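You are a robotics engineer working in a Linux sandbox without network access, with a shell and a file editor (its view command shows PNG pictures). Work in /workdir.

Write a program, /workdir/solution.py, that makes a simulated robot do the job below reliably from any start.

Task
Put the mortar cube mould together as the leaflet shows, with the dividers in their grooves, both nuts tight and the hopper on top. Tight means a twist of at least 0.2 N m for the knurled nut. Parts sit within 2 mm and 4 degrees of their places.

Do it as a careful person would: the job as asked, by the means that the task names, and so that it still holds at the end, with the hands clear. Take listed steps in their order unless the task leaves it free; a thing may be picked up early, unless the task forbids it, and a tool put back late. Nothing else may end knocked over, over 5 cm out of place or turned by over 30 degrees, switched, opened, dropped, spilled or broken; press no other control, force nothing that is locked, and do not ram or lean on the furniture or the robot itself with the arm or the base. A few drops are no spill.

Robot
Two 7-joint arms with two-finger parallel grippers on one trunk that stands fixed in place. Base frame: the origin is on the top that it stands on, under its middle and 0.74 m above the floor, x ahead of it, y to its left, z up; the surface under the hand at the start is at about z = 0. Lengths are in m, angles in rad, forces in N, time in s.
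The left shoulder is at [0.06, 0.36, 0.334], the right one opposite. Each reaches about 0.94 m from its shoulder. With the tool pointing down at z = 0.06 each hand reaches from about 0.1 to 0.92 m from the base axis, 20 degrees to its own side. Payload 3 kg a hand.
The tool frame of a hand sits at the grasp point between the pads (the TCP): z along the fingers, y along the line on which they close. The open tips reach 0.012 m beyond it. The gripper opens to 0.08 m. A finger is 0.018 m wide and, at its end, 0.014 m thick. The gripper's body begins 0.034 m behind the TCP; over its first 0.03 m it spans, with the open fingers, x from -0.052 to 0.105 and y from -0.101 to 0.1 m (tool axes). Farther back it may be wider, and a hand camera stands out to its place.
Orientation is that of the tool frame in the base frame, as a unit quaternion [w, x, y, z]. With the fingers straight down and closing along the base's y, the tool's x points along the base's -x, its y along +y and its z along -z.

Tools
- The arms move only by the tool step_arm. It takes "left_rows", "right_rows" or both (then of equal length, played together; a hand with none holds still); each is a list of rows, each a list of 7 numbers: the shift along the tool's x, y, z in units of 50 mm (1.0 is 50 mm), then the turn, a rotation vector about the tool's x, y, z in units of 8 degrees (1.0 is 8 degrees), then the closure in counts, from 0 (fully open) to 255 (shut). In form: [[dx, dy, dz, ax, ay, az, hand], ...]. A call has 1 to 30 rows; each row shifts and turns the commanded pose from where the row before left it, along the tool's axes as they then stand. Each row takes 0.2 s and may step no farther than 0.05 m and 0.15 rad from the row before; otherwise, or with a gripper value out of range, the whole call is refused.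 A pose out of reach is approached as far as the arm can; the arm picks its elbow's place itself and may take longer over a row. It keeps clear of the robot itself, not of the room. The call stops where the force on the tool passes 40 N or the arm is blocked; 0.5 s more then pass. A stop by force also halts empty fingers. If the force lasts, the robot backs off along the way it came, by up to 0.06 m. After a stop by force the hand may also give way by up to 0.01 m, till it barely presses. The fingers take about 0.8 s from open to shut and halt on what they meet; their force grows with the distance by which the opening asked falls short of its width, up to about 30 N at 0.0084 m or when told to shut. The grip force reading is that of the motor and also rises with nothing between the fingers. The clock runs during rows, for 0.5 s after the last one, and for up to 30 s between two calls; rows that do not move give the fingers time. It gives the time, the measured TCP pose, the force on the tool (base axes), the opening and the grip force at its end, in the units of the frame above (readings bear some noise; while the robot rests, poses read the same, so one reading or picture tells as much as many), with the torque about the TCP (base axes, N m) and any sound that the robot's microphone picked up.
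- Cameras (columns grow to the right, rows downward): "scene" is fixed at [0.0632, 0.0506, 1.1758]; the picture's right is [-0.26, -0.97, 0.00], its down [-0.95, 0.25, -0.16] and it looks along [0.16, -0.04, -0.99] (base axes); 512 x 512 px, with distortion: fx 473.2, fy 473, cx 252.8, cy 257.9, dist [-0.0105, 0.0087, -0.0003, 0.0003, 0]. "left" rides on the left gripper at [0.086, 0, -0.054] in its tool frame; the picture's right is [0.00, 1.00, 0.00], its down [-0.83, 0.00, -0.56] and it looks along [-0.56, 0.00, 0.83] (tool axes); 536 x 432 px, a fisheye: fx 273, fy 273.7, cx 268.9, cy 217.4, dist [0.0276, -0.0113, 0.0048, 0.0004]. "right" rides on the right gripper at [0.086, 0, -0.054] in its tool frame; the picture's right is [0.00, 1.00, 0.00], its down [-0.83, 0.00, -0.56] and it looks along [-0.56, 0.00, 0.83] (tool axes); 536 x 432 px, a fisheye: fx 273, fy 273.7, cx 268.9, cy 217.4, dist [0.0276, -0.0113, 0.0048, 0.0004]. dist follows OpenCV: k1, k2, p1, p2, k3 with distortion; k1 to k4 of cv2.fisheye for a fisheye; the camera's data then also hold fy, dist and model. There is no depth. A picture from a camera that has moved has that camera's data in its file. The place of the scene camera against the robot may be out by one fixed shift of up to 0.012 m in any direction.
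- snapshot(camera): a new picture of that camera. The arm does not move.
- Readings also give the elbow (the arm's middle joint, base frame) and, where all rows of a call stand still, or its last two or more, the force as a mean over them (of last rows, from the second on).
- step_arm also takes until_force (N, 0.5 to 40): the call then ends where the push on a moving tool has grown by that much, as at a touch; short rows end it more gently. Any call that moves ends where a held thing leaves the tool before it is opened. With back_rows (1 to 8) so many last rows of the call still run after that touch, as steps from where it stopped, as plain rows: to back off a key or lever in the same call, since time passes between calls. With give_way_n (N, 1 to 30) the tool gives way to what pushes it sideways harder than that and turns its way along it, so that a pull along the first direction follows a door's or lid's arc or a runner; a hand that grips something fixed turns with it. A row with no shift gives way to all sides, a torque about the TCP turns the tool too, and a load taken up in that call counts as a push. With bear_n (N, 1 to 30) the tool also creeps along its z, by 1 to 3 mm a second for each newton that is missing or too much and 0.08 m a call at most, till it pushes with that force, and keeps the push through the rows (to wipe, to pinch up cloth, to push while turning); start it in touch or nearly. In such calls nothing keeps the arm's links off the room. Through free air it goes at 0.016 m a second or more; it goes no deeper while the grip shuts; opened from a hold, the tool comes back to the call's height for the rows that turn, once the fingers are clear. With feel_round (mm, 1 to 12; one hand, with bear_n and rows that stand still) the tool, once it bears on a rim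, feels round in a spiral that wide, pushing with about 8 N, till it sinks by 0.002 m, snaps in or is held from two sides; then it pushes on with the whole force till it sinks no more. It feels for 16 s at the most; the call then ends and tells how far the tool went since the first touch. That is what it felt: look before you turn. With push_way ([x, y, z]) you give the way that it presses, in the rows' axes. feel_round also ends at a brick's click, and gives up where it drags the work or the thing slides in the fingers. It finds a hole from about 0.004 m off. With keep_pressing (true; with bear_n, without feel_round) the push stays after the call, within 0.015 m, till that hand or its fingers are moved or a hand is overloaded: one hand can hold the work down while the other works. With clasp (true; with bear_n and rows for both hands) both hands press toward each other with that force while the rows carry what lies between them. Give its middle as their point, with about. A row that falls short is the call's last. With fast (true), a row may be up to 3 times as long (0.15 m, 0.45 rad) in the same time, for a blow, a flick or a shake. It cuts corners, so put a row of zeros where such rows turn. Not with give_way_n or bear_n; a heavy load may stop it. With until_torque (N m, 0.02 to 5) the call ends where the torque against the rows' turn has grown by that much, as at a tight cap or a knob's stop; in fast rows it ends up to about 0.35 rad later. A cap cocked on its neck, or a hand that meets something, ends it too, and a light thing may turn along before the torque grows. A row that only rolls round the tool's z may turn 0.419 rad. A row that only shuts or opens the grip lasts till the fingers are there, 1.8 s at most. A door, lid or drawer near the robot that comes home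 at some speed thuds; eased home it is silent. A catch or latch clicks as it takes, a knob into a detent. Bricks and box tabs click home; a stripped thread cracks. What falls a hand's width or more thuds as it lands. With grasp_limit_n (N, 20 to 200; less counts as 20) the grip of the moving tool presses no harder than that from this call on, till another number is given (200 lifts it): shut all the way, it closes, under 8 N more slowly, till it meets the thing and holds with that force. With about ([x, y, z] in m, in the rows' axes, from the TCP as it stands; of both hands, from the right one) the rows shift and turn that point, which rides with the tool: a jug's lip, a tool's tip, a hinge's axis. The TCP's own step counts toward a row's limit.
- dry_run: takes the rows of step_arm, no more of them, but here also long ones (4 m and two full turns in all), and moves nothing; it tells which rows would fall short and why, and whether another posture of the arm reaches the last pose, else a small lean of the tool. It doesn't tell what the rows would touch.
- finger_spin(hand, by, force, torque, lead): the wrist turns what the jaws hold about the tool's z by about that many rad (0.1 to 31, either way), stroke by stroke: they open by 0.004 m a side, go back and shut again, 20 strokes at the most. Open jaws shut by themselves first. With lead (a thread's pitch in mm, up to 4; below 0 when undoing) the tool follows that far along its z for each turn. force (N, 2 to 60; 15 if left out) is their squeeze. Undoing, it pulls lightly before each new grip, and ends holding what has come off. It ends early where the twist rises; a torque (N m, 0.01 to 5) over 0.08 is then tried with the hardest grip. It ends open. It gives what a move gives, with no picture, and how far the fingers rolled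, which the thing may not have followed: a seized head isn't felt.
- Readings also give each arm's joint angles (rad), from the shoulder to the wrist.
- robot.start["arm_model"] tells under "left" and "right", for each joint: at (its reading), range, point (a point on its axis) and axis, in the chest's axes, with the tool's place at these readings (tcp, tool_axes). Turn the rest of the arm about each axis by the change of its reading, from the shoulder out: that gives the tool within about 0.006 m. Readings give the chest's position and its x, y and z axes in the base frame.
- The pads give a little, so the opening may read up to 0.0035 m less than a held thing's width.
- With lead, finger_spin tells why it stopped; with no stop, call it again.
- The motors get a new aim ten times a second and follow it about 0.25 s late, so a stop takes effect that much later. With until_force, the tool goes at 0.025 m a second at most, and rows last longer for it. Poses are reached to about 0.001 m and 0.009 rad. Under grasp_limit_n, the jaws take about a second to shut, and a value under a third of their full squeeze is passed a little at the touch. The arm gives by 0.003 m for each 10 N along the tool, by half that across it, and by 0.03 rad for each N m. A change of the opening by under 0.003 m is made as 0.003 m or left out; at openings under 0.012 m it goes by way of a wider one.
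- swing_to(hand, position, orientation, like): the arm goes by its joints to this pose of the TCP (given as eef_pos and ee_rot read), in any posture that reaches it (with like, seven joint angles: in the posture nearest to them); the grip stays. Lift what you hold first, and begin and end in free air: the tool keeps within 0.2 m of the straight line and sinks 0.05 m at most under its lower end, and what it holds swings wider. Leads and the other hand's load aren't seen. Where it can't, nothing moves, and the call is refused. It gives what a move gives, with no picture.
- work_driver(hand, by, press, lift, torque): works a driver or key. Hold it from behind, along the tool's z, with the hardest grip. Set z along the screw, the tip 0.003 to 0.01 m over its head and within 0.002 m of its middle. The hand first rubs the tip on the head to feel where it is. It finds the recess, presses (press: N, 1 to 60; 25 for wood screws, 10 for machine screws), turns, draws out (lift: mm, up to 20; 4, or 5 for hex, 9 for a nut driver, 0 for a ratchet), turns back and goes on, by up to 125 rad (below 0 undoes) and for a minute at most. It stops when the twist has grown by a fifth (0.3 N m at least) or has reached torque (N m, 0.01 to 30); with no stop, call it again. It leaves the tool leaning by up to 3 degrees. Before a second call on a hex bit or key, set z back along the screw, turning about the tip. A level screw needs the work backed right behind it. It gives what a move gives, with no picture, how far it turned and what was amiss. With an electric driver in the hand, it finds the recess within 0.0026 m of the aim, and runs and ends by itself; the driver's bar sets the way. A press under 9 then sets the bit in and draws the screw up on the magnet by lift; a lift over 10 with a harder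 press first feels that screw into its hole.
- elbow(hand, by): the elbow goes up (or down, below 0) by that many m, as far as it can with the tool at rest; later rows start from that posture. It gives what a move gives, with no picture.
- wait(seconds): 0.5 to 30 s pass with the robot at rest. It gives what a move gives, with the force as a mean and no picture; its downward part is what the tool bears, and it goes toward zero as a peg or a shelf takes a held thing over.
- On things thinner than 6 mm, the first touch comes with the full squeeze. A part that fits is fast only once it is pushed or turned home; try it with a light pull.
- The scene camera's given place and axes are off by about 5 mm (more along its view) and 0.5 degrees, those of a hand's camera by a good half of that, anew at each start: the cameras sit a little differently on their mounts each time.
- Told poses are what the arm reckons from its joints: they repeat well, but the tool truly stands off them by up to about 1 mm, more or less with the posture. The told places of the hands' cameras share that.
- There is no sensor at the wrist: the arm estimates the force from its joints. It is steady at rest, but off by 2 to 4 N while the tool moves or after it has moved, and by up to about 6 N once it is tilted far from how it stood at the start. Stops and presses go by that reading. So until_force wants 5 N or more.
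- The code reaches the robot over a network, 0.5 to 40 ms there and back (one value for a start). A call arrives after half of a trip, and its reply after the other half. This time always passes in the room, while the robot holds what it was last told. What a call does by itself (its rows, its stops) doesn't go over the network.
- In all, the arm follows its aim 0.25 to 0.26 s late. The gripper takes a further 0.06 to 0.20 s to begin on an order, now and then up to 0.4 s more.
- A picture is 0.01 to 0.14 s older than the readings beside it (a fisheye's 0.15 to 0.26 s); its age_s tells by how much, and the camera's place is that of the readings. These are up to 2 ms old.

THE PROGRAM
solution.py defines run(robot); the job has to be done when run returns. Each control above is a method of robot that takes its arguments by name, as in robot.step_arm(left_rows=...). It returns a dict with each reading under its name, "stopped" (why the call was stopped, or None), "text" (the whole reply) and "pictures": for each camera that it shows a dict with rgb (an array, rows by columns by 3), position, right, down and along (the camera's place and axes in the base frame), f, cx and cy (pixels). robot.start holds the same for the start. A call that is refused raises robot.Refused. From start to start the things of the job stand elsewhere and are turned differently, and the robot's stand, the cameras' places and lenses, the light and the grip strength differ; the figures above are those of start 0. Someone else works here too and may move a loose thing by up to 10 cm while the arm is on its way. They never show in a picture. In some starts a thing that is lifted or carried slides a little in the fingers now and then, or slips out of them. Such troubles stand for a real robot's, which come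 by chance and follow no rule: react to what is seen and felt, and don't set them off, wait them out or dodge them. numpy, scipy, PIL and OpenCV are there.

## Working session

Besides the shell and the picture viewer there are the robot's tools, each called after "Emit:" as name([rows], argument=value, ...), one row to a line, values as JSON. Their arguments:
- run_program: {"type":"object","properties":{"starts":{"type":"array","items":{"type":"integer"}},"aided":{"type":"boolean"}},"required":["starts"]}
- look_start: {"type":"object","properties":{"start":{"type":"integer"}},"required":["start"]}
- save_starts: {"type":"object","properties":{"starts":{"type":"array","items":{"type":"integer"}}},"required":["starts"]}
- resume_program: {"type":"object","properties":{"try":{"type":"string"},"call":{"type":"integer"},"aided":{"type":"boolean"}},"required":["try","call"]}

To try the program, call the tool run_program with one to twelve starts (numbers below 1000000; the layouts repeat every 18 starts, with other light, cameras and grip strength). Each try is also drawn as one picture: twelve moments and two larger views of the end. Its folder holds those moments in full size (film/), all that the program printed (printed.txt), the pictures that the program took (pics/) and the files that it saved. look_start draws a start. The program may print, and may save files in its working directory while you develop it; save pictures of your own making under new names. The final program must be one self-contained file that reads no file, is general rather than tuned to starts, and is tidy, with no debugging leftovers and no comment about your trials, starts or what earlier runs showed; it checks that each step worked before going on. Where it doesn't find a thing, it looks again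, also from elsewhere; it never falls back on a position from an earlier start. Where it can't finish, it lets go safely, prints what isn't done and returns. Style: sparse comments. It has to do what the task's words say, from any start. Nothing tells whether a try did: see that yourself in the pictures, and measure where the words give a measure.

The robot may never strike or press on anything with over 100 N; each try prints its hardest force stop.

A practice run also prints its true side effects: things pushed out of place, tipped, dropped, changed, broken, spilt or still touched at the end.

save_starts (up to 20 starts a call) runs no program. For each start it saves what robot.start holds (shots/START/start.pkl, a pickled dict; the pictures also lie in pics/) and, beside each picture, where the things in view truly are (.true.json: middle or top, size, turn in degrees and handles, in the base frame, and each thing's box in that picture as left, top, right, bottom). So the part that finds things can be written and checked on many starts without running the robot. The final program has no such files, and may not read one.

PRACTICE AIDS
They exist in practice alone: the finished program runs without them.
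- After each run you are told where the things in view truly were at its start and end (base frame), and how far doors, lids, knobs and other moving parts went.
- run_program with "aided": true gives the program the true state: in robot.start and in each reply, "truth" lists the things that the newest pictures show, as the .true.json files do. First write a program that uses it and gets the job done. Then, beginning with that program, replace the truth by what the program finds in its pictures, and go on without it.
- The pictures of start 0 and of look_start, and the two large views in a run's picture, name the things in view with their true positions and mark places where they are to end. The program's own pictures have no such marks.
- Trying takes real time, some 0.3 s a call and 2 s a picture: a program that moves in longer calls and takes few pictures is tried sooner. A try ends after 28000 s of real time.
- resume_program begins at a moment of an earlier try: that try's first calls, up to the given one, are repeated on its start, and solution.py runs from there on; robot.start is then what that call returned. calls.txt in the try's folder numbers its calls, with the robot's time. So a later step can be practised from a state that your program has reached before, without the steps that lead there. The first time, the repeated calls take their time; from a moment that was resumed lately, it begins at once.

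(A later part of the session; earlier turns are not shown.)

```bash
cd /workdir && cat src/g_job.py
```

```text
# ---------------------------------------------------------------- the job

STATIONS = [[(0.28, 0.60, 34), (0.42, 0.42, 10), (0.45, 0.10, 10), (0.26, 0.12, 34)],
            [(0.22, 0.64, 20), (0.40, 0.58, 20), (0.38, 0.27, 25), (0.36, 0.02, 25), (0.22, 0.10, 20)]]
IN_VIEW = np.array([2 * MM, 2 * MM, 1 * MM, 0.25 * DEG, 0.25 * DEG, 0.7 * DEG])
IN_SEAT = np.array([2 * MM, 2 * MM, 1 * MM, 1 * DEG, 1 * DEG, 1 * DEG])
CAMERA_PLACE, CAMERA_WAY = np.array([0.086, 0, -0.054]), np.array([-0.56, 0, 0.83])
PROBES = ((0, 0), (0, 0), (1.2, 0), (-1.2, 0), (0, 0.8), (0, -0.8), (2.4, 0), (-2.4, 0))
IN_PLAY = np.array([0.3 * MM, 0.3 * MM, 0, 0, 0, 0.15 * DEG])


class Job:
    def __init__(self, robot):
        readings = dict(robot.start)
        self.arms = [Arm(robot, readings, hand) for hand in HANDS]
        self.arms[0].other, self.arms[1].other = self.arms[::-1]
        self.things = []
        self.floor = 0.27
        self.busy, self.goal = self.arms[0], np.eye(4)

    def all(self, kind):
        return [t for t in self.things if t.kind == kind]

    @property
    def base(self):
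        return self.all("base")[0]

    def room(self, arm, without=None, parked=True):
        return Room(arm, [t for t in self.things if t is not without], self.floor, PARK if parked else None)

    def park(self, arm):
        if np.abs(arm.q - PARK).max() > 0.12:
            arm.travel(PARK, self.room(arm, parked=False))

    def go(self, arm, q):
        self.park(arm.other)
        arm.travel(q, self.room(arm, parked=False))

    def bring(self, arm, tool):
        """Takes the hand to a pose in free air, if it can get there."""
        room = self.room(arm)
        q = room.posture([tool], arm.load, arm.q)[1]
        if q is None or room.hand_gap(tool[None], arm.opening)[0] < 0.01:
            return False
        try:
            self.go(arm, q)
        except Blocked:
            return False
        return True

    # ------------------------------------------------------------ looking round

    def survey(self):
        for arm in self.arms:
            arm.move(raised(arm.aim, max(0.0, 0.36 - arm.aim[2, 3])))
        self.things, views = [], {arm: [] for arm in self.arms}
        for stations in STATIONS:
            if not (self.all("base") and self.all("leaflet")) or len(self.wanting()) > 2:
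                self.count(self.overview(stations, views))
        if not (self.all("base") and self.all("leaflet")):
            raise Trouble("the base and the leaflet were not both found")
        self.floor = 0.0
        for arm in self.arms[::-1]:
            views[arm] += self.spin_views(arm)
        for arm in self.arms:
            rough_trim(views[arm], [t for t in self.things if t.kind not in ("leaflet", "rack", "hopper")],
                       self.all("leaflet")[0])
        self.things = []
        self.count(sum(views.values(), []))
        for stations in STATIONS[::-1]:
            if self.wanting():
                self.count(self.overview(stations, views))
        if self.wanting():
            raise Trouble("not found: " + ", ".join(self.wanting()))
        every = sum(views.values(), [])
        for arm in self.arms:
            copies = [Thing(t.kind, t.pose) for t in self.things]
            fit(views[arm], [(t, ON_BENCH) for t in copies if t.kind != "leaflet"], copies, TRIM, (2, 1.5, 1, 1))
        for thing in self.things:
            lay_on(steepest(every, thing, 3), thing, self.things, 2 * MM, 2 * DEG)
        self.sort_walls(every)

    def overview(self, stations, views):
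        """Adds pictures from high over the bench to each arm's views, and returns the new ones."""
        fresh = []
        for arm in self.arms:
            side = np.sign(arm.chain.shoulder[1])
            for x, y, pitch in stations:
                if self.bring(arm, flat(x, side * y, 0.34) @ DOWN @ pitched(pitch * DEG)):
                    fresh.append(arm.look())
                    views[arm].append(fresh[-1])
            if not views[arm]:
                raise Trouble(f"the {arm.hand} arm cannot look over the bench")
            arm.bench[:] = bench_colour(views[arm][:len(stations)])
        return fresh

    def wanting(self):
        return [kind for kind, number in KIT.items() if len(self.all(kind)) < number]

    def count(self, views):
        for kind in self.wanting():
            self.things += spot(kind, views, BENCH, self.things, KIT[kind] - len(self.all(kind)))

    def spin_views(self, arm):
        """Pictures from beside the base with only the last joint turned, which show how the camera is mounted."""
        base, room = self.base.pose, self.room(arm)
        out = base[:3, 1] * np.sign(base[:2, 1] @ (arm.chain.shoulder[:2] / 3 - base[:2, 3]))
        for centre in (base[:3, 3] + 0.13 * out, base[:3, 3] + 0.08 * out, base[:3, 3], (0.3, 0, 0)):
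            q = room.posture([flat(*centre[:2], 0.19) @ DOWN], near=arm.q)[1]
            if q is None:
                continue
            postures = np.c_[np.tile(q[:6], (13, 1)), np.linspace(-3.1, 1.55, 13)]
            if min(room.arm_gap(postures).min(), room.hand_gap(arm.chain.tools(postures), OPEN).min()) > 0.01:
                views = []
                for q in postures[::4] if arm.q[6] < -0.8 else postures[::-4]:
                    self.go(arm, q)
                    views.append(arm.look())
                return views
        return []

    def sort_walls(self, views):
        walls = self.all("wall")
        grooves = [tell_wall(steepest(views, wall, 3), wall) for wall in walls]
        middle = np.argmax([g.min() / max(g.max(), 1) for g in grooves])
        for k, wall in enumerate(walls):
            wall.kind = "middle wall" if k == middle else "side wall"
            wall.shape = SHAPES[wall.kind]
            wall.pose = wall.pose if grooves[k][0] > grooves[k][1] else wall.pose @ HALF_TURN

    def make_room(self, origin):
        """Slides the base a little if it stands so near the robot that the hands could not work on it."""
        for _ in range(4):
            plan = None if workable(self) else shove_plan(self, self.base, origin)
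            if plan is None:
                return
            self.shove(plan)

    def find_label(self):
        """Turns the base's frame so that the label is on its -y face."""
        faces = sorted((self.base.pose, self.base.pose @ HALF_TURN), key=lambda T: -T[:2, 1] @ T[:2, 3])
        arms = sorted(self.arms, key=lambda arm: np.linalg.norm(arm.chain.shoulder[:2] - self.base.xy))
        for face, (pitch, y), turn, arm in itertools.product(faces, ((-20, -0.09), (0, -0.07)), (90, 120, 60), arms):
            if self.bring(arm, face @ flat(0, y, 0.12, turn * DEG) @ DOWN @ pitched(pitch * DEG)):
                view = arm.look()
                self.confirm(view, self.base)
                face = self.base.pose if face[:2, 0] @ self.base.pose[:2, 0] > 0 else self.base.pose @ HALF_TURN
                contrast = label_contrast(view, face, [t for t in self.things if t is not self.base])
                if contrast is not None:
                    self.base.pose = face if contrast > 1.45 else face @ HALF_TURN
                    return

    # ------------------------------------------------------------ finding again

    def glances(self, point, distance=0.27):
        """Pictures of a point, first from above and then from all round, by whichever hand gets there."""
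        eyes = []
        while True:
            options = []
            for arm, yaw, pitch in itertools.product(self.arms, ROUND, (34, 10, -8)):
                tool = flat(0, 0, 0, yaw * DEG) @ DOWN @ pitched(pitch * DEG)
                eye = point - distance * tool[:3, :3] @ CAMERA_WAY
                tool[:3, 3] = eye - tool[:3, :3] @ CAMERA_PLACE
                stale = sum(np.exp(-np.linalg.norm(eye - old) / 0.1) for old in eyes)
                options.append((8 * stale + (34 - pitch) / 40 + 3 * bool(arm.held) + (arm is not self.busy)
                                + abs(wrap(yaw_of(tool) - yaw_of(arm.pose))) / 3
                                + 8 * max(0, np.linalg.norm(tool[:2, 3] - arm.chain.shoulder[:2]) - 0.65), arm, tool))
            arm = next((arm for cost, arm, tool in sorted(options, key=lambda o: o[0]) if cost < 12 and self.bring(arm, tool)), None)
            if arm is None:
                return
            view = arm.look()
            eyes.append(view.eye)
            yield view

    def hunt(self, thing):
        """Finds a thing that was moved or has fallen: round its last place, then ever farther off."""
        spots = [np.array((x, y)) for x in (0.16, 0.44) for y in np.arange(-0.56, 0.6, 0.28)]
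        for centre in [thing.xy.copy()] + sorted(spots, key=lambda xy: np.linalg.norm(xy - thing.xy)):
            views = list(itertools.islice(self.glances(np.r_[centre, 0.02]), 5))
            if len(views) < 2:
                continue
            for other in self.things:
                if other.kind != "leaflet" and not other.hand and other.seat is None:
                    share, length = support(views, other, self.things)
                    other.lost |= share < 0.3 and length > 300 and np.linalg.norm(other.xy - centre) < 0.15
            for other in self.things:
                if other.lost:
                    self.find_again(views, other, centre)
            if not thing.lost:
                return
        raise Lost(f"the {thing.kind} was not found again")

    def find_again(self, views, thing, centre):
        riders = [t for t in self.things if t.seat is not None and thing is self.base]
        known = [t for t in self.things if not t.lost and t not in riders]
        pose, share = Hunt(views, self.mould() if riders else thing, known, centre).best()
        if share < 0.5:
            return
        if thing.kind in FLAT_KINDS:
            pose = levelled(min((pose, pose @ HALF_TURN), key=lambda T: apart(T, thing.pose)[1]), 0)
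        if apart(pose, thing.pose)[0] < 2.5 * MM:
            thing.need *= 0.7
        thing.pose, thing.lost = pose, False
        if thing is self.base:
            self.move_mould(pose)
        elif thing.kind in PARTS:
            thing.seat = self.seat_of(thing)
            thing.astray = thing.seat is None

    def seat_of(self, thing):
        """The seat in which a part is found to sit, if any; a nut may stand proud of it."""
        there = inv(self.base.pose) @ thing.pose
        for place, twin in itertools.product([s for kind, seats in STEPS for s in seats if kind == thing.kind],
                                             PARTS[thing.kind].twins):
            distance, angle = apart(there, place @ twin)
            proud = there[2, 3] - place[2, 3]
            if thing.kind != "nut" and distance < 2.2 * MM and angle < 7 * DEG:
                return place @ twin
            if thing.kind == "nut" and apart(there, raised(place, proud))[0] < 2.5 * MM and abs(proud) < 0.008:
                return raised(place, max(proud, 0))
        return None

    def recover(self, trouble):
        for arm in self.arms:
            arm.back_out()
        if not isinstance(trouble, (Slid, Missing)):
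            self.busy.mishaps.append(self.goal)
        for thing in self.things:
            if thing.lost:
                self.hunt(thing)

    # ------------------------------------------------------------ taking

    def confirm(self, view, thing):
        """Makes sure that a thing still lies where it did, as far as the view shows it, and refines its place."""
        trials = [Thing(thing.kind, thing.pose) for _ in range(2)]
        others = [t for t in self.things if t is not thing]
        if support([view], thing, others)[1] < 60:
            return
        fit([view], [(trials[0], ON_BENCH * (1, 1, 1, 1, 1, thing.kind != "nut"))], others)
        lay_on([view], trials[1], others, 4 * MM, 3 * DEG)
        poses = [trial.pose for trial in trials]
        for trial in trials:
            fit([view], [(trial, IN_VIEW / 2)], others, widths=(1.5,))
        shares = [support([view], trial, others)[0] for trial in trials]
        if max(shares) < thing.need:
            raise Missing(thing)
        thing.pose = poses[np.argmax(shares)]

    def feel(self, view, plan):
        thing = plan.thing
        if feel(view, thing, self.things) < 0.3:
            thing.astray = True
            raise Slid(f"the {thing.kind} has shifted in the fingers")
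        change = six(thing.pose @ plan.grasp.held)
        if np.linalg.norm(change[:3]) > 4 * MM or abs(change[4]) > 3 * DEG:
            raise Slid(f"the {thing.kind} has slid in the fingers")

    def start(self, arm, reach):
        self.busy, self.goal = arm, reach.tool
        self.go(arm, reach.q)
        arm.way_out = [shifted(reach.tool, step) for step in reach.way]

    def take(self, plan):
        arm, thing, grasp, pick = plan.arm, plan.thing, plan.grasp, plan.pick
        self.busy, self.goal = arm, max(pick, plan.put, key=lambda reach: reach.cost).tool
        if not Route(self.room(arm, thing), (pick.q, plan.put.q), grasp.width, (thing.kind, inv(grasp.held))).find():
            raise Trouble(f"no free way for the {thing.kind}")
        self.start(arm, pick)
        arm.grip(pick.opening)
        for steps in (pick.way[-2::-1], [(0, 0, 0)]):
            self.confirm(arm.look(), thing)
            arm.approach(*[shifted(thing.pose @ grasp.pose, step) for step in steps])
        self.confirm(arm.look(), thing)
        miss = six(inv(arm.pose) @ thing.pose @ grasp.pose)
        arm.grip(0)
        if not max(grasp.width - 3.5 * MM, 1.5 * MM) < arm.opening < grasp.width + 3 * MM:
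            arm.grip(pick.opening)
            arm.mishaps.append(pick.tool)
            raise Missing(thing, "was missed by the fingers")
        arm.hold(thing, nudge(miss * (1, 0, 1, 0, 1, 0)) @ inv(grasp.held))
        thing.astray = False
        feel(arm.look(), thing, self.things)
        arm.move(*[shifted(arm.aim, step) for step in pick.way])
        arm.way_out = []

    def set_down(self, plan):
        arm, thing = plan.arm, plan.thing
        self.start(arm, plan.put)
        for height in (0.02, -0.004):
            feel(arm.look(), thing, self.things)
            touched = arm.move(raised(plan.place @ inv(thing.pose), height), step=0.01, until_force=9)
            if touched:
                break
        place = shifted(plan.place, (arm.pose @ thing.pose - plan.place)[:3, 3])
        self.let_go(plan, righted(thing.kind, grounded(thing.kind, settled(thing.kind, place))))
        thing.astray = True
        self.confirm(arm.look(), thing)

    def shove(self, plan):
        arm, thing, reach = plan.arm, plan.thing, plan.pick
        tool = inv(thing.pose) @ reach.tool
        self.start(arm, reach)
        self.confirm(arm.look(), thing)
        before = thing.pose
        arm.grip(reach.opening)
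        arm.approach(*arm.way_out[-2::-1], before @ tool)
        end = shifted(arm.aim, reach.shift)
        arm.move(end, step=0.004)
        arm.move(shifted(arm.aim, -min(0.004 + apart(end, arm.pose)[0], 0.015) * unit(reach.shift)), step=0.004)
        arm.aim = arm.pose
        arm.back_out()
        arm.grip(OPEN / 2)
        thing.pose, thing.lost = plan.place, True
        self.hunt(thing)
        if apart(before, thing.pose)[0] < 0.004:
            raise Trouble(f"the {thing.kind} does not slide")

    def let_go(self, plan, pose):
        plan.arm.release(pose)
        plan.arm.grip(plan.put.opening)
        plan.arm.back_out()

    # ------------------------------------------------------------ putting in

    def mould(self):
        shape = Shape()
        for thing in self.things:
            if thing is self.base or thing.seat is not None:
                shape.join(thing.shape, inv(self.base.pose) @ thing.pose)
        return Thing("base", self.base.pose, shape)

    def move_mould(self, pose):
        self.base.pose = pose
        for thing in self.things:
            if thing.seat is not None:
                thing.pose = pose @ thing.seat

    def sight(self, view, kind, place):
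        """Where a view shows a seat to be."""
        mould = self.mould()
        loose = [t for t in self.things if t is not self.base and t.seat is None]
        fit([view], [(mould, IN_VIEW)], loose, widths=(4, 2.5, 1.5, 1))
        if support([view], mould, loose)[0] < 0.8 * self.base.need:
            raise Missing(self.base)
        self.move_mould(levelled(mould.pose, 0))
        if kind != "divider":
            return mould.pose @ place
        shift = mould.pose @ inv(self.base.pose)
        copies = {t: Thing(t.kind, shift @ t.pose) for t in self.things if t is self.base or t.seat is not None}
        ends = []
        for wall, copy in copies.items():
            if "wall" in wall.kind and wall.seat[1, 3] * place[1, 3] >= 0:
                copy.pose = mould.pose @ wall.seat
                fit([view], [(copy, IN_PLAY)], loose + list(copies.values()), widths=(1.5, 1))
                end = (place[0, 3], place[1, 3] + np.sign(wall.seat[1, 3] - place[1, 3]) * 23 * MM, place[2, 3])
                ends.append(apply(inv(place) @ inv(mould.pose) @ copy.pose @ inv(wall.seat), end))
        (x0, y0, _), (x1, y1, _) = ends
        return mould.pose @ place @ flat((x0 + x1) / 2, (y0 + y1) / 2, 0, np.arctan((y1 - y0) / (x1 - x0)))

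    def line_up(self, plan):
        """The tool pose that would seat the held thing."""
        view = plan.arm.look()
        self.feel(view, plan)
        return self.sight(view, plan.thing.kind, plan.seat) @ inv(plan.thing.pose)

    def put_in(self, plan):
        arm, thing, mouth = plan.arm, plan.thing, PARTS[plan.thing.kind].mouth
        proud = NUT_PROUD * (thing.kind == "nut")
        self.start(arm, plan.put)
        for height in (0.01, 0.003):
            arm.approach(raised(self.line_up(plan), mouth + height))
        for x, y in PROBES:
            home = self.line_up(plan)
            home = shifted(home, levelled(home, 0)[:3, :2] @ (x * MM, y * MM))
            arm.move(raised(home, mouth - 0.004), step=0.002, until_force=7)
            if arm.pose[2, 3] - home[2, 3] < mouth - 0.002:
                arm.move(*[raised(home, proud + z * MM) for z in (3, 1.7, 0.4, -0.9, -2.2)], step=0.005, until_force=12)
            if arm.pose[2, 3] - home[2, 3] < min(proud + 3.5 * MM, (proud + mouth) / 2):
                break
            arm.move(raised(home, mouth + 0.003))
        else:
            thing.astray = True
            raise Trouble(f"the {thing.kind} does not go in")
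        thing.seat = raised(plan.seat, proud)
        self.let_go(plan, self.base.pose @ thing.seat)
        self.check_seat(arm.look(), thing)

    def check_seat(self, view, thing):
        self.sight(view, None, thing.seat)
        seen = Thing(thing.kind, thing.pose)
        others = [t for t in self.things if t is not thing]
        fit([view], [(seen, IN_SEAT)], others, widths=(4, 2.5, 1.5, 1))
        distance, angle = apart(thing.pose, seen.pose)
        if distance > 2 * MM or angle > 3 * DEG or support([view], seen, others)[0] < thing.need:
            raise Missing(thing, "does not seem to sit right")

    # ------------------------------------------------------------ tightening

    def level(self, view, nut):
        """Finds how high a nut stands on its stud."""
        self.sight(view, None, nut.seat)
        search([view], nut, self.things, grid(None, None, (4 * MM, 0.2 * MM), None, None, None), 16)
        fit([view], [(nut, np.array([0, 0, MM, 0, 0, 0]))], self.things, widths=(1.5, 1))
        nut.seat = inv(self.base.pose) @ nut.pose
        return nut.seat[2, 3]

    def tighten(self, nut):
        options = []
        for arm, grasp in itertools.product(self.arms, PARTS["nut"].grasps):
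            if grasp.cost < min([o[0] for o in options], default=np.inf):
                room = self.room(arm, nut)
                reach = Reach(room, "nut", raised(nut.pose, 0.001)).put(grasp, 0.045)
                if np.isfinite(reach.cost):
                    sweep = Sweep(room, reach.tool, arm.chain.follow(reach.q, reach.tool)[0][0])
                    far = np.abs(reach.q - arm.q).max()
                    options.append((grasp.cost + reach.cost + 8 / (sweep.stroke + 0.01) - 2 + far / 4, arm, grasp, reach))
        cost, arm, grasp, reach = min(options, key=lambda o: o[0], default=(np.inf,) * 4)
        if cost > 40:
            raise Trouble("no way to turn the nut")
        self.start(arm, reach)
        arm.grip(ROUND_NUT)
        self.level(arm.look(), nut)
        arm.approach(self.round_nut(nut, grasp))
        twists = []
        for _ in range(12):
            left = self.level(arm.look(), nut) - NUT_SEAT
            sweep = Sweep(self.room(arm, nut), frame(self.round_nut(nut, grasp)[:3, 3], arm.aim[:3, :3]), arm.q)
            if sweep.stroke < 0.6:
                raise Trouble("no room to turn the nut")
            twists.append(self.stroke(arm, nut, sweep.middle, 0.6, 4) if left < 1.5 * MM else 0)
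            if twists[-1] > TIGHT + TWIST_DOUBT or sum(twist > TIGHT for twist in twists) >= 4:
                self.stroke(arm, nut, sweep.middle, min(sweep.stroke, 1.2))
                nut.tight = True
                return arm.back_out()
            by = np.clip(left / PITCH + 0.2, 0.3, 2.4) * 2 * np.pi
            strokes = int(np.ceil(by / sweep.stroke))
            for _ in range(strokes):
                self.stroke(arm, nut, sweep.middle, by / strokes)
        raise Trouble("the nut does not get tight")

    @staticmethod
    def round_nut(nut, grasp):
        """The tool pose for turning a nut, with the fingertips well above the clamp bar."""
        return raised(nut.pose, max(MM, 3.5 * MM + NUT_SEAT - nut.seat[2, 3])) @ grasp.pose

    def stroke(self, arm, nut, middle, by, steps=1):
        """Grips the nut, turns it on and lets go; returns the most twist that it bore after one of the steps."""
        tool, now = spun(middle, by / 2), wrap(yaw_of(arm.aim) - yaw_of(middle))
        arm.way_out = [raised(tool, 0.045)]
        arm.approach(*[spun(middle, angle) for angle in np.linspace(now, by / 2, 3)], tool)
        arm.grip(0)
        if abs(arm.opening - PARTS["nut"].grasps[0].width) > 3 * MM:
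            arm.grip(ROUND_NUT)
            raise Missing(nut, "is not on its stud")
        tool, twists = frame((*arm.pose[:2, 3], tool[2, 3]), tool[:3, :3]), []
        for angles in np.linspace(0, by, 2 * steps + 1)[1:].reshape(-1, 2):
            stopped = arm.move(*[spun(raised(tool, -a * PITCH / 5), -a) for a in angles], until_torque=0.9)
            twists.append(arm.torque[2])
            if stopped:
                break
        arm.grip(ROUND_NUT)
        return max(twists) - arm.torque[2]

    # ------------------------------------------------------------ the leaflet's steps

    def vacant(self, seats):
        taken = [t.seat[:3, 3] for t in self.things if t.seat is not None]
        return [s for s in seats if all(np.linalg.norm(s[:3, 3] - p) > 0.009 for p in taken)]

    def advance(self):
        """Does the next piece of work, if there is any left, and returns its plan."""
        for nut in self.all("nut"):
            if nut.seat is not None and not nut.tight:
                self.tighten(nut)
        for kind, seats in STEPS:
            if self.vacant(seats):
                plan = Planner(self, kind, self.vacant(seats)).best()
                if plan is None:
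                    raise Trouble(f"no way to move the {kind}")
                if plan.pick and plan.put:
                    self.take(plan)
                (self.shove if plan.put is None else self.set_down if plan.seat is None else self.put_in)(plan)
                return plan
        return None

    def assemble(self):
        detours = 0
        for plan in iter(self.advance, None):
            detours = detours + 1 if plan.seat is None else 0
            if detours > 6:
                raise Trouble(f"the {plan.thing.kind} cannot be brought to its place")

    def persist(self, work, tries=8):
        """Takes up the work again after each setback, as long as that gets the mould any farther."""
        trouble, setbacks = None, []
        while True:
            try:
                if trouble:
                    self.recover(trouble)
                return work()
            except Trouble as error:
                trouble = error
                setbacks.append(sum(t.seat is not None for t in self.things))
                if isinstance(trouble, Lost) or setbacks.count(setbacks[-1]) >= tries:
                    raise

    def withdraw(self):
        """Puts down what is held and takes both hands clear."""
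        for arm in self.arms:
            arm.back_out()
            if arm.held:
                plan = Planner(self, arm.held.kind, []).onward(arm.held, False)
                if plan:
                    self.set_down(plan)
                else:
                    arm.way_out = [arm.aim]
                    arm.move(raised(arm.aim, -arm.aim[2, 3]), until_force=8)
                    arm.release(arm.pose @ arm.held.pose)
                    arm.grip(arm.opening + 0.012)
                    arm.back_out()
        for arm in self.arms:
            self.park(arm)

    def undone(self):
        left = [f"{kind} to fit" for kind, seats in STEPS for _ in self.vacant(seats)]
        left += ["nut to tighten"] * (2 - sum(nut.tight for nut in self.all("nut")))
        return ", ".join(f"{left.count(item)} x {item}" for item in dict.fromkeys(left))


def run(robot):
    job = Job(robot)
    try:
        job.persist(job.survey, 2)
        for work in (functools.partial(job.make_room, job.base.pose), job.find_label, job.assemble):
            job.persist(work)
        print("The mould is put together.")
    except Trouble as trouble:
        print(f"Stopped: {trouble}. Not done: {job.undone()}.")
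    finally:
        job.things = [t for t in job.things if not t.lost or t.kind in FLAT_KINDS]
        try:
            job.persist(job.withdraw, 3)
        except Trouble as trouble:
            print(f"The hands could not be taken all the way back: {trouble}.")
```

```bash
cd /workdir && cat src/f_plan.py
```

```text
# ---------------------------------------------------------------- where and how to take hold

JAW_ROOM = np.array([21, 11]) * MM


class Grasp:
    """A tool pose in a part's frame. Fingers that close askew turn the part square to them."""

    def __init__(self, cost, width, rest, x, y, tips, yaw, pitch, skew=0):
        a, s = pitch * DEG, skew * DEG
        z = tips + 12 * np.cos(a) + 9 * abs(np.sin(a))
        self.cost, self.width, self.skew = cost + (pitch / 22) ** 2 + abs(skew) / 8, width * MM, skew
        self.pose, self.held = (inv(rest) @ flat(x * MM, y * MM, z * MM, turn) @ DOWN @ pitched(a)
                                for turn in (yaw * DEG + s, yaw * DEG))
        self.jaws = (width / np.cos(s) + 18 * abs(np.tan(s))) * MM + JAW_ROOM


def along(*offsets):
    return [((x / 36) ** 2, x, 0, yaw) for x in {*offsets, *(-x for x in offsets)} for yaw in (0, 180)]


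def by_cost(items):
    return sorted(items, key=lambda item: item.cost)


FETCH_PITCHES = (0, 10, -10, 20, -20, 26, -26, 32, -32, 45, 55, 65)


class Part:
    """How a kind of part is gripped and put in, in mm and degrees; mouth is the height at which it first touches.

    Grasps that are not steady enough to fit the part serve to fetch it out to a better place."""

    def __init__(self, kind, width, tips, mouth, places, pitches, more_places=(), twins=(0, 180), skews=(0,)):
        self.kind, self.mouth, self.rise = kind, mouth * MM, (mouth + 35) * MM
        self.twins = [flat(0, 0, 0, yaw * DEG) for yaw in twins]
        self.grasps = by_cost(Grasp(cost, width, np.eye(4), x, y, tips, yaw, pitch)
                              for (cost, x, y, yaw), pitch in itertools.product(places, pitches))
        self.fetches = by_cost(Grasp(cost, width, np.eye(4), x, y, tips, yaw, pitch, skew) for (cost, x, y, yaw), pitch, skew
                               in itertools.product([*places, *more_places], FETCH_PITCHES, skews))

    def turns_left(self, pose):
        upright = pose[2, 2] > 0.7 or pose[2, 2] < -0.7 and self.kind in REVERSIBLE
        return 0 if upright else 1 if abs(pose[2, 0]) > 0.7 else 2

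    def righting(self, pose):
        """Grasps for a part that is not upright, each with a cost and a way to stand it down.

        It gets a quarter turn about the closing line, onto its foot or else onto its end; failing that it is only carried."""
        rest = resting(self.kind, pose)
        boxes = np.sort(apply(rest, SHAPES[self.kind].bounds()), axis=1) / MM
        size = np.ptp(boxes, axis=(0, 1))
        quarter = 72 if self.kind == "nut" else 90
        options = []
        for yaw, pitch, turn in itertools.product((0, 90, 180, 270), (0, 15, -15, 26, -26, 38, -38, 45, -45),
                                                  (0, quarter, -quarter)):
            axes = [1, 0] if yaw % 180 else [0, 1]
            length, width = size[axes]
            goal = frame(R=rot(flat(0, 0, 0, yaw * DEG)[:3, 1] * turn * DEG)) @ rest
            goal = grounded(self.kind, shifted(goal, -apply(goal, SHAPES[self.kind].middle())))
            if width > 56 or abs(pitch + turn) > 64 or turn and self.turns_left(goal) >= self.turns_left(rest):
                continue
            for offset in {0, *(side * max(length / 2 - inset, 0) for side in (1, -1) for inset in (1.5, 5, 14, 24))}:
                beside = np.maximum(boxes[:, 0, axes[0]] - offset, offset - boxes[:, 1, axes[0]])
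                gripped, grazed = (boxes[beside < reach, :, axes[1]] for reach in (4, 15))
                x, y = np.array([offset, (gripped.min() + gripped.max()) / 2])[axes]
                for tips in {max(1.5, size[2] - depth) for depth in (20, 30) if len(gripped) == len(grazed)}:
                    grasp = Grasp(0, np.ptp(gripped), rest, x, y, tips, yaw, pitch)
                    shaky = (offset / 80) ** 2 + 3 / (length / 2 - abs(offset)) + (tips - max(1.5, size[2] - 30)) / 8
                    if lowest(hand_boxes(grasp.jaws[0]), np.array([rest, goal]) @ grasp.pose).min() > MM:
                        slant = (pitch ** 2 + (pitch + turn) ** 2) / 50 ** 2
                        options.append((shaky + slant + 7 * self.turns_left(goal) + 3 * (not turn), grasp, goal))
        return sorted(options, key=lambda option: option[0])


ROUND = range(0, 360, 45)
SKEWS = (0, 25, -25, 45, -45)
PARTS = {part.kind: part for part in (
    Part("middle wall", 14, 22, STUD_TOP - PLATE, along(0, 24, 46), (0, 10, -10, 20, 32), along(64, 84, 98), skews=SKEWS),
    Part("side wall", 14, 20, DOWEL_TOP - PLATE, along(0, 24, 46), (0, 10, -10, 20, 32), along(64, 84, 98), (0,), SKEWS),
    Part("divider", 7.7, 24, WALL_HEIGHT, along(0), (0, 10, -10, 20, -20, 32, 42), along(12)),
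    Part("clamp bar", 20, 9.8, STUD_TOP - PLATE - WALL_HEIGHT, along(0, 25), (0, 10, 20, 32), along(42, 58), skews=SKEWS),
    Part("nut", 26.4, 2.5, 11, [(0, 0, 0, yaw) for yaw in ROUND], (0, 20, 32),
         [(0.1, 0, 0, yaw + more) for yaw in ROUND for more in (15, 30)], ROUND),
    Part("hopper", 3, 14, 28, [(0, 0, y, yaw) for y in (48.5, -48.5) for yaw in (0, 180)], (0, 10, 20, -10)))}
# Pushes along x: with the shut fingers, or with one finger of the open hand.
PUSHES = by_cost(Grasp(6 * (yaw % 90 > 0) + abs(out) / 10, 2 * abs(out), np.eye(4), out * np.sin(yaw % 180 * DEG),
                       -out * np.cos(yaw % 180 * DEG), 0, yaw, pitch)
                 for out, yaw, pitch in itertools.product((0, 38, -38), range(0, 360, 30), (0, 20, -20, -28, 32, 45, 55))
                 if not out or 50 < yaw % 180 < 130)
ROUND_NUT = 0.042
NUT_PROUD = 0.006


def seat(x, y, z, yaw=0):
    return flat(x * MM, y * MM, z * MM, yaw * DEG)


TOP = PLATE + WALL_HEIGHT
NUT_SEAT, PITCH = (TOP + 10) * MM, 1 * MM
TIGHT, TWIST_DOUBT = 0.2, 0.07
STEPS = [("middle wall", [seat(0, 0, PLATE)]),
         ("side wall", [seat(0, DOWEL_Y, PLATE, 180), seat(0, -DOWEL_Y, PLATE)]),
         ("divider", [seat(x, DOWEL_Y / 2, PLATE, 90) for x in GROOVES]),
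         ("divider", [seat(x, -DOWEL_Y / 2, PLATE, 90) for x in GROOVES]),
         ("clamp bar", [seat(x, 0, TOP - 8, 90) for x in (STUD_X, -STUD_X)]),
         ("nut", [seat(x, 0, TOP + 10) for x in (STUD_X, -STUD_X)]),
         ("hopper", [seat(0, 0, TOP - 7)])]


def passing(path, step=0.015):
    return np.array([between(A, B, s) for A, B in zip(path, path[1:])
                     for s in np.linspace(0, 1, int(apart(A, B)[0] / step) + 2)])


def cramp(points):
    """How near points lie to the pedestals and the mast, or to what is behind them."""
    near = sum(np.maximum(r - np.hypot(np.maximum(points[..., 0] - x, 0), points[..., 1] - y), 0) ** 1.5
               for x, y, r in ((0.05, 0.36, 0.33), (0.05, -0.36, 0.33), (0, 0, 0.2)))
    return near + 0.2 * np.maximum(0.3 - points[..., 0], 0)


class Reach:
    """How an arm gets to a tool pose at a part and away again: the cost, the opening, the way and the posture at its end."""

    def __init__(self, room, kind, pose):
        self.room, self.kind, self.pose = room, kind, pose
        self.own = Obstacles()
        self.own.add(SHAPES[kind].bounds(), pose, 0.001)
        self.cost = np.inf
        self.tool = self.opening = self.way = self.q = self.shift = None

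    def put(self, grasp, rise):
        self.tool = self.pose @ grasp.held
        return self.weigh([(0, [(0, 0, rise)])], grasp.width + JAW_ROOM, (self.kind, inv(grasp.held)))

    def pick(self, grasp, limit):
        self.tool, load = self.pose @ grasp.pose, (self.kind, inv(grasp.held))
        if grasp.skew:
            turning = np.array([between(self.pose @ grasp.held, self.tool, s) for s in np.linspace(0, 1, 6)])
            if np.diff(np.minimum(self.room.load_gap(turning, load), 0.003)).min() < -MM / 2:
                return self
        return self.weigh(self.exits(load), grasp.jaws, load, limit)

    def push(self, tool, opening, shift, limit):
        self.tool, self.shift = tool, shift
        beyond = [shifted(tool, shift + (0, 0, 0.046)), shifted(tool, shift)]
        return self.weigh(self.exits(None), [opening], None, limit, beyond)

    def exits(self, load):
        """Ways to free air as (cost, shifts), the plain one first. The first shift takes the fingers clear of the part."""
        lifts = np.outer(np.arange(0.01, 0.07, 0.002), unit((0, 0, 1) - self.tool[2, 1] * self.tool[:3, 1]))
        clear = self.own.to_boxes(finger_boxes(0), np.array([shifted(self.tool, lift) for lift in lifts])) > 0.005
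        lift = lifts[np.argmax(clear) if load and clear.any() else 18]
        over = lift + (0, 0, max(0.046 - lift[2], 0.001))
        ways = [(0, [lift, over + (0, 0, 0.04)])]
        for length, a in itertools.product((0.06, 0.13, 0.2), np.radians((0, 30, -30, 60, -60, 90, -90))):
            out = over + (length * np.cos(a), length * np.sin(a), 0.003)
            ways.append((0.4 + 5 * length, [lift, over, out, out + (0, 0, 0.037)]))
        for cost, way in ways:
            gaps = self.room.load_gap(passing(self.path(way)), load) if load else [0]
            if min(gaps) >= min(gaps[0] - 1.5 * MM, 0):
                yield cost, way

    def path(self, way):
        return [self.tool] + [shifted(self.tool, step) for step in way]

    def weigh(self, ways, openings, load, limit=np.inf, beyond=()):
        room, tool = self.room, self.tool
        distance = np.linalg.norm(tool[:2, 3] - room.arm.chain.shoulder[:2])
        if not 0.1 < distance < 0.93 or room.hand_gap(tool[None], openings[-1])[0] < 0:
            return self
        least = room.posture([tool], load)[0] + room.arm.misgiving(tool)
        for detour, way in ways if least < limit else ():
            if least + detour >= min(self.cost, limit):
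                break
            path = [*beyond, *self.path(way)]
            tools = passing(path)
            body = self.own.to_boxes(HAND, passing(self.path(way))).min() + 0.004
            gaps = [min(room.hand_gap(tools, jaws).min(), body) for jaws in openings]
            costs = [0.3 * i + 150 * max(0.006 - gap, 0) if gap > 0 else np.inf for i, gap in enumerate(gaps)]
            strain, q = room.posture(path, load, room.arm.q) if np.isfinite(min(costs)) else (np.inf, None)
            if q is not None:
                hemmed = 250 * max(SWING_MARGIN - room.swing_gap(q[None], openings[0], load)[0], 0) * (len(way) > 1)
                cost = min(costs) + strain + detour + hemmed + room.arm.misgiving(tool)
                if cost < self.cost:
                    self.cost, self.opening, self.way, self.q = cost, openings[np.argmin(costs)], way, q
        return self


class Sweep:
    """The longest stroke that the open hand can make round a nut, and the tool pose in its middle."""

    def __init__(self, room, tool, q):
        self.room, self.tool, self.q = room, tool, q
        ahead = self.free(-1, 5.25)
        back = self.free(1, 5.25 - ahead)
        self.stroke, self.middle = min(ahead + back, 3.9), spun(tool, (back - ahead) / 2)

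    def free(self, way, most):
        q, chain = self.q, self.room.arm.chain
        for angle in np.arange(0.15, most + 0.01, 0.15):
            T, slack = spun(self.tool, way * angle), min(0.3, chain.slack(q).ravel()[6])
            q, ok = chain.follow(q, T)
            rolled = chain.slack(self.q - way * angle * chain.mirror[1])[6]
            stuck = not ok[0] or chain.slack(q)[0, 6] < slack or rolled < 0.05 or self.room.strain(q)[0] > 4
            if stuck or self.room.hand_gap(T[None], ROUND_NUT)[0] < 0:
                return angle - 0.15
        return most


class Plan:
    """Which arm takes which thing how, and to which seat or else to which place on the bench."""

    def __init__(self, cost, arm, thing, grasp, pick, put, seat=None, place=None):
        self.cost, self.arm, self.thing, self.grasp = cost, arm, thing, grasp
        self.pick, self.put, self.seat, self.place = pick, put, seat, place


def pushed(level, contact, way, length, radius):
    """The poses that a thing takes while a point of it is pushed along; its friction acts at about the radius."""
    poses = [level]
    for _ in range(round(length / 0.005)):
        lever = np.cross((0, 0, 1), poses[-1][:3, :3] @ contact)
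        turn = 0.005 * lever @ way / (radius ** 2 + lever @ lever)
        poses.append(shifted(spun(poses[-1], turn), 0.005 * way - turn * lever))
    return np.array(poses)


def shove_plan(job, thing, origin=None):
    """A push that slides a thing to where the hands have more room, never toward the robot.

    With an origin, the thing has to stay close to that pose."""
    rest = resting(thing.kind, thing.pose)
    level = levelled(thing.pose @ inv(rest), 0)
    half = np.ptp(apply(rest, thing.shape.extent()[0]), axis=0) / 2
    corners = np.c_[rectangle(*half[:2]), np.zeros(4)]
    contacts = [flat(0, 0, 0, side * np.pi / 2) @ frame((-half[side % 2], offset, min(half[2] / 2, 5 * MM)))
                for side in range(4) for offset in {end * (half[1 - side % 2] - 0.005) for end in (0, 1, -1)}]
    if thing is job.base:
        contacts += [seat(x, y, PLATE + 3.5, yaw) for x, y in rectangle(STUD_X, DOWEL_Y) for yaw in range(0, 360, 30)]
    rooms, options, best = [job.room(arm, thing) for arm in job.arms], [], None
    for contact, length in itertools.product(contacts, (0.015, 0.03, 0.045, 0.06, 0.09)):
        way = (level @ contact)[:3, 0]
        poses = pushed(level, contact[:3, 3], way, length, 0.6 * np.hypot(*half[:2]))
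        gaps = rooms[0].all.to_boxes(thing.shape.bounds(), poses @ rest)
        gain = (cramp(apply(level, corners)) - cramp(apply(poses[-1], corners))).mean() + (gaps[-1] - gaps[0]) / 6
        distance, angle = (0, 0) if origin is None else apart(origin, poses[-1] @ rest)
        free = gaps.min() >= min(gaps[0] - MM, 0.008 if thing is job.base else -0.003)
        if gain > 0.002 and free and way[0] > -0.3 and distance < 0.044 and angle < 22 * DEG:
            options.append((-300 * gain, level @ contact, length, poses[-1] @ rest))
    for cost, contact, length, end in sorted(options, key=lambda option: option[0]):
        for grasp, room in itertools.product(PUSHES, rooms):
            limit = (best.cost if best else 8) - cost - grasp.cost / 4
            if limit < 0:
                break
            reach, tool = Reach(room, thing.kind, thing.pose), contact @ grasp.pose
            tools = np.array([shifted(tool, -back * MM * contact[:3, 0]) for back in range(0, 40, 2)])
            clear = reach.own.to_boxes(finger_boxes(grasp.width), tools) > 2 * MM
            if clear.any() and reach.push(tools[clear][0], grasp.width, (length + 0.005) * contact[:3, 0], limit).cost < limit:
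                best = Plan(cost + grasp.cost / 4 + reach.cost, room.arm, thing, grasp, reach, None, place=end)
    return best


def workable(job):
    """Whether a hand can get at every seat of the base."""
    rooms = [Room(arm, [job.base] + job.all("leaflet"), other_q=PARK) for arm in job.arms]
    return all(any(Reach(room, kind, job.base.pose @ place).put(grasp, PARTS[kind].rise).cost < 4
                   for grasp in PARTS[kind].grasps for room in rooms) for kind, seats in STEPS for place in seats)


class Planner:
    """Chooses what to do next for one step of the leaflet."""

    def __init__(self, job, kind, seats, only=None, away_from=(np.inf, np.inf)):
        self.job, self.kind, self.part, self.away_from = job, kind, PARTS[kind], away_from
        self.seats = [place @ twin for place in seats for twin in self.part.twins]
        loose = [only] if only else [t for t in job.all(kind) if t.seat is None]
        self.loose = [t for t in loose if t.hand] or [t for t in loose if t.astray][:1] or loose
        self.rooms = {(arm, thing): job.room(arm, thing) for arm in job.arms for thing in self.loose}
        self.puts = {}

    def put(self, arm, thing, grasp):
        """The best seat for a grasp, and the reach for it."""
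        if (arm, grasp) not in self.puts:
            reaches = [Reach(self.rooms[arm, thing], self.kind, self.job.base.pose @ place).put(grasp, self.part.rise)
                       for place in self.seats]
            self.puts[arm, grasp] = min(zip(self.seats, reaches), key=lambda pair: pair[1].cost)
        return self.puts[arm, grasp]

    def direct(self, things, pose=None, limit=np.inf):
        best = None
        for grasp, thing, arm in itertools.product(self.part.grasps, things, self.job.arms):
            if grasp.cost + 0.3 > limit:
                break
            if (arm, grasp) in self.puts and grasp.cost + self.puts[arm, grasp][1].cost > limit:
                continue
            pick = Reach(self.rooms[arm, thing], self.kind, thing.pose if pose is None else pose)
            pick.pick(grasp, limit - grasp.cost)
            if grasp.cost + pick.cost < limit:
                place, put = self.put(arm, thing, grasp)
                if grasp.cost + pick.cost + put.cost < limit:
                    limit = grasp.cost + pick.cost + put.cost
                    best = Plan(limit, arm, thing, grasp, pick, put, seat=place)
        return best

    def places(self, arm, thing, grasp, goal, near):
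        """Free places on the bench, roomy and near ones first, where a grasp can stand the thing as goal says."""
        room = self.rooms[arm, thing]
        spots = np.array([flat(x, y, 0, yaw * DEG) for x in np.arange(0.16, 0.6, 0.04)
                          for y in np.arange(-0.64, 0.65, 0.04) for yaw in ROUND])
        tall = np.sort(apply(goal, SHAPES[self.kind].extent()), axis=1) * (1, 1, 3)
        spots = spots[np.linalg.norm(spots[:, :2, 3] - self.away_from, axis=1) > 0.3]
        spots = spots[room.all.to_boxes(tall, spots) > 0.022]
        spots = spots[room.hand_gap(spots @ goal @ grasp.held, grasp.width + 0.02) > 0]
        xy = spots[:, :2, 3]
        turned = 1 - (spots @ goal @ grasp.held)[:, :3, 1] @ near[:3, 1]
        order = np.argsort(20 * cramp(xy) + np.linalg.norm(xy - near[:2, 3], axis=1) + 0.07 * turned)
        for place in spots[order[:300]] @ goal:
            put = Reach(room, self.kind, place).put(grasp, 0.06)
            if put.cost < 2.5:
                yield place, put

    def picks(self, thing, pose, limit=np.inf):
        """The best ways to take up a part that lies at the pose: (cost, arm, thing, grasp, goal, reach)."""
        picks = []
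        options = ([(grasp.cost / 2, grasp, np.eye(4)) for grasp in self.part.fetches] if tilt_of(pose) < 0.8
                   else self.part.righting(pose))
        for (cost, grasp, goal), arm in itertools.product(options, self.job.arms):
            if cost > limit:
                break
            pick = Reach(self.rooms[arm, thing], self.kind, pose).pick(grasp, limit - cost)
            if cost + pick.cost < limit:
                picks.append((cost + pick.cost, arm, thing, grasp, goal, pick))
                limit = min(limit, cost + pick.cost + 1.5)
        return picks

    def fetch(self, limit):
        """A plan that takes a part to a place from where it can be fitted, or that helps to right it."""
        picks = [pick for thing in self.loose for pick in self.picks(thing, thing.pose, limit - 3)]
        for cost, arm, thing, grasp, goal, pick in sorted(picks, key=lambda p: p[0])[:5]:
            left = self.part.turns_left(goal)
            for tries, (place, put) in enumerate(itertools.islice(self.places(arm, thing, grasp, goal, pick.tool), 12)):
                enough = 3 + tries ** 2 / 6
                if (self.picks(thing, place, min(7 * left - 6 + enough, 7 * left + 2)) if left else
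                        self.direct([thing], righted(self.kind, settled(self.kind, place)), min(limit - cost, enough))):
                    return Plan(cost, arm, thing, grasp, pick, put, place=place)
        return None

    def onward(self, thing, to_seat):
        """A plan for a thing that is in the hand, as it lies there."""
        arm, grasp = thing.hand, copy.copy(self.part.grasps[0])
        grasp.held, grasp.width = inv(thing.pose), arm.opening
        if to_seat:
            place, put = self.put(arm, thing, grasp)
            if put.cost < 12:
                return Plan(put.cost, arm, thing, grasp, None, put, seat=place)
        for goal in (np.eye(4), resting(self.kind, arm.pose @ thing.pose)):
            for place, put in self.places(arm, thing, grasp, goal, arm.pose) if (goal @ grasp.held)[2, 2] < -0.4 else ():
                return Plan(put.cost, arm, thing, grasp, None, put, place=place)
        return None

    def clearing(self, thing):
        """A plan that takes away a loose part that lies close to the thing."""
        edges = cKDTree(apply(thing.pose, thing.shape.points))
        gaps = {t: edges.query(apply(t.pose, t.shape.points))[0].min() for t in self.job.things
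                if t.kind in PARTS and t.kind != "divider" and t.seat is None and t is not thing}
        for other in sorted(gaps, key=gaps.get):
            plan = gaps[other] < 0.1 and Planner(self.job, other.kind, dict(STEPS)[other.kind], other, thing.xy).fetch(np.inf)
            if plan:
                return plan
        return None

    def best(self):
        if self.loose[0].hand:
            return self.onward(self.loose[0], not self.loose[0].astray)
        plan = self.direct([t for t in self.loose if tilt_of(t.pose) < 0.1])
        if plan and plan.cost < 7:
            return plan
        plan = self.fetch(plan.cost - 1 if plan else np.inf) or plan
        return plan or self.clearing(self.loose[0]) or shove_plan(self.job, self.loose[0])
```

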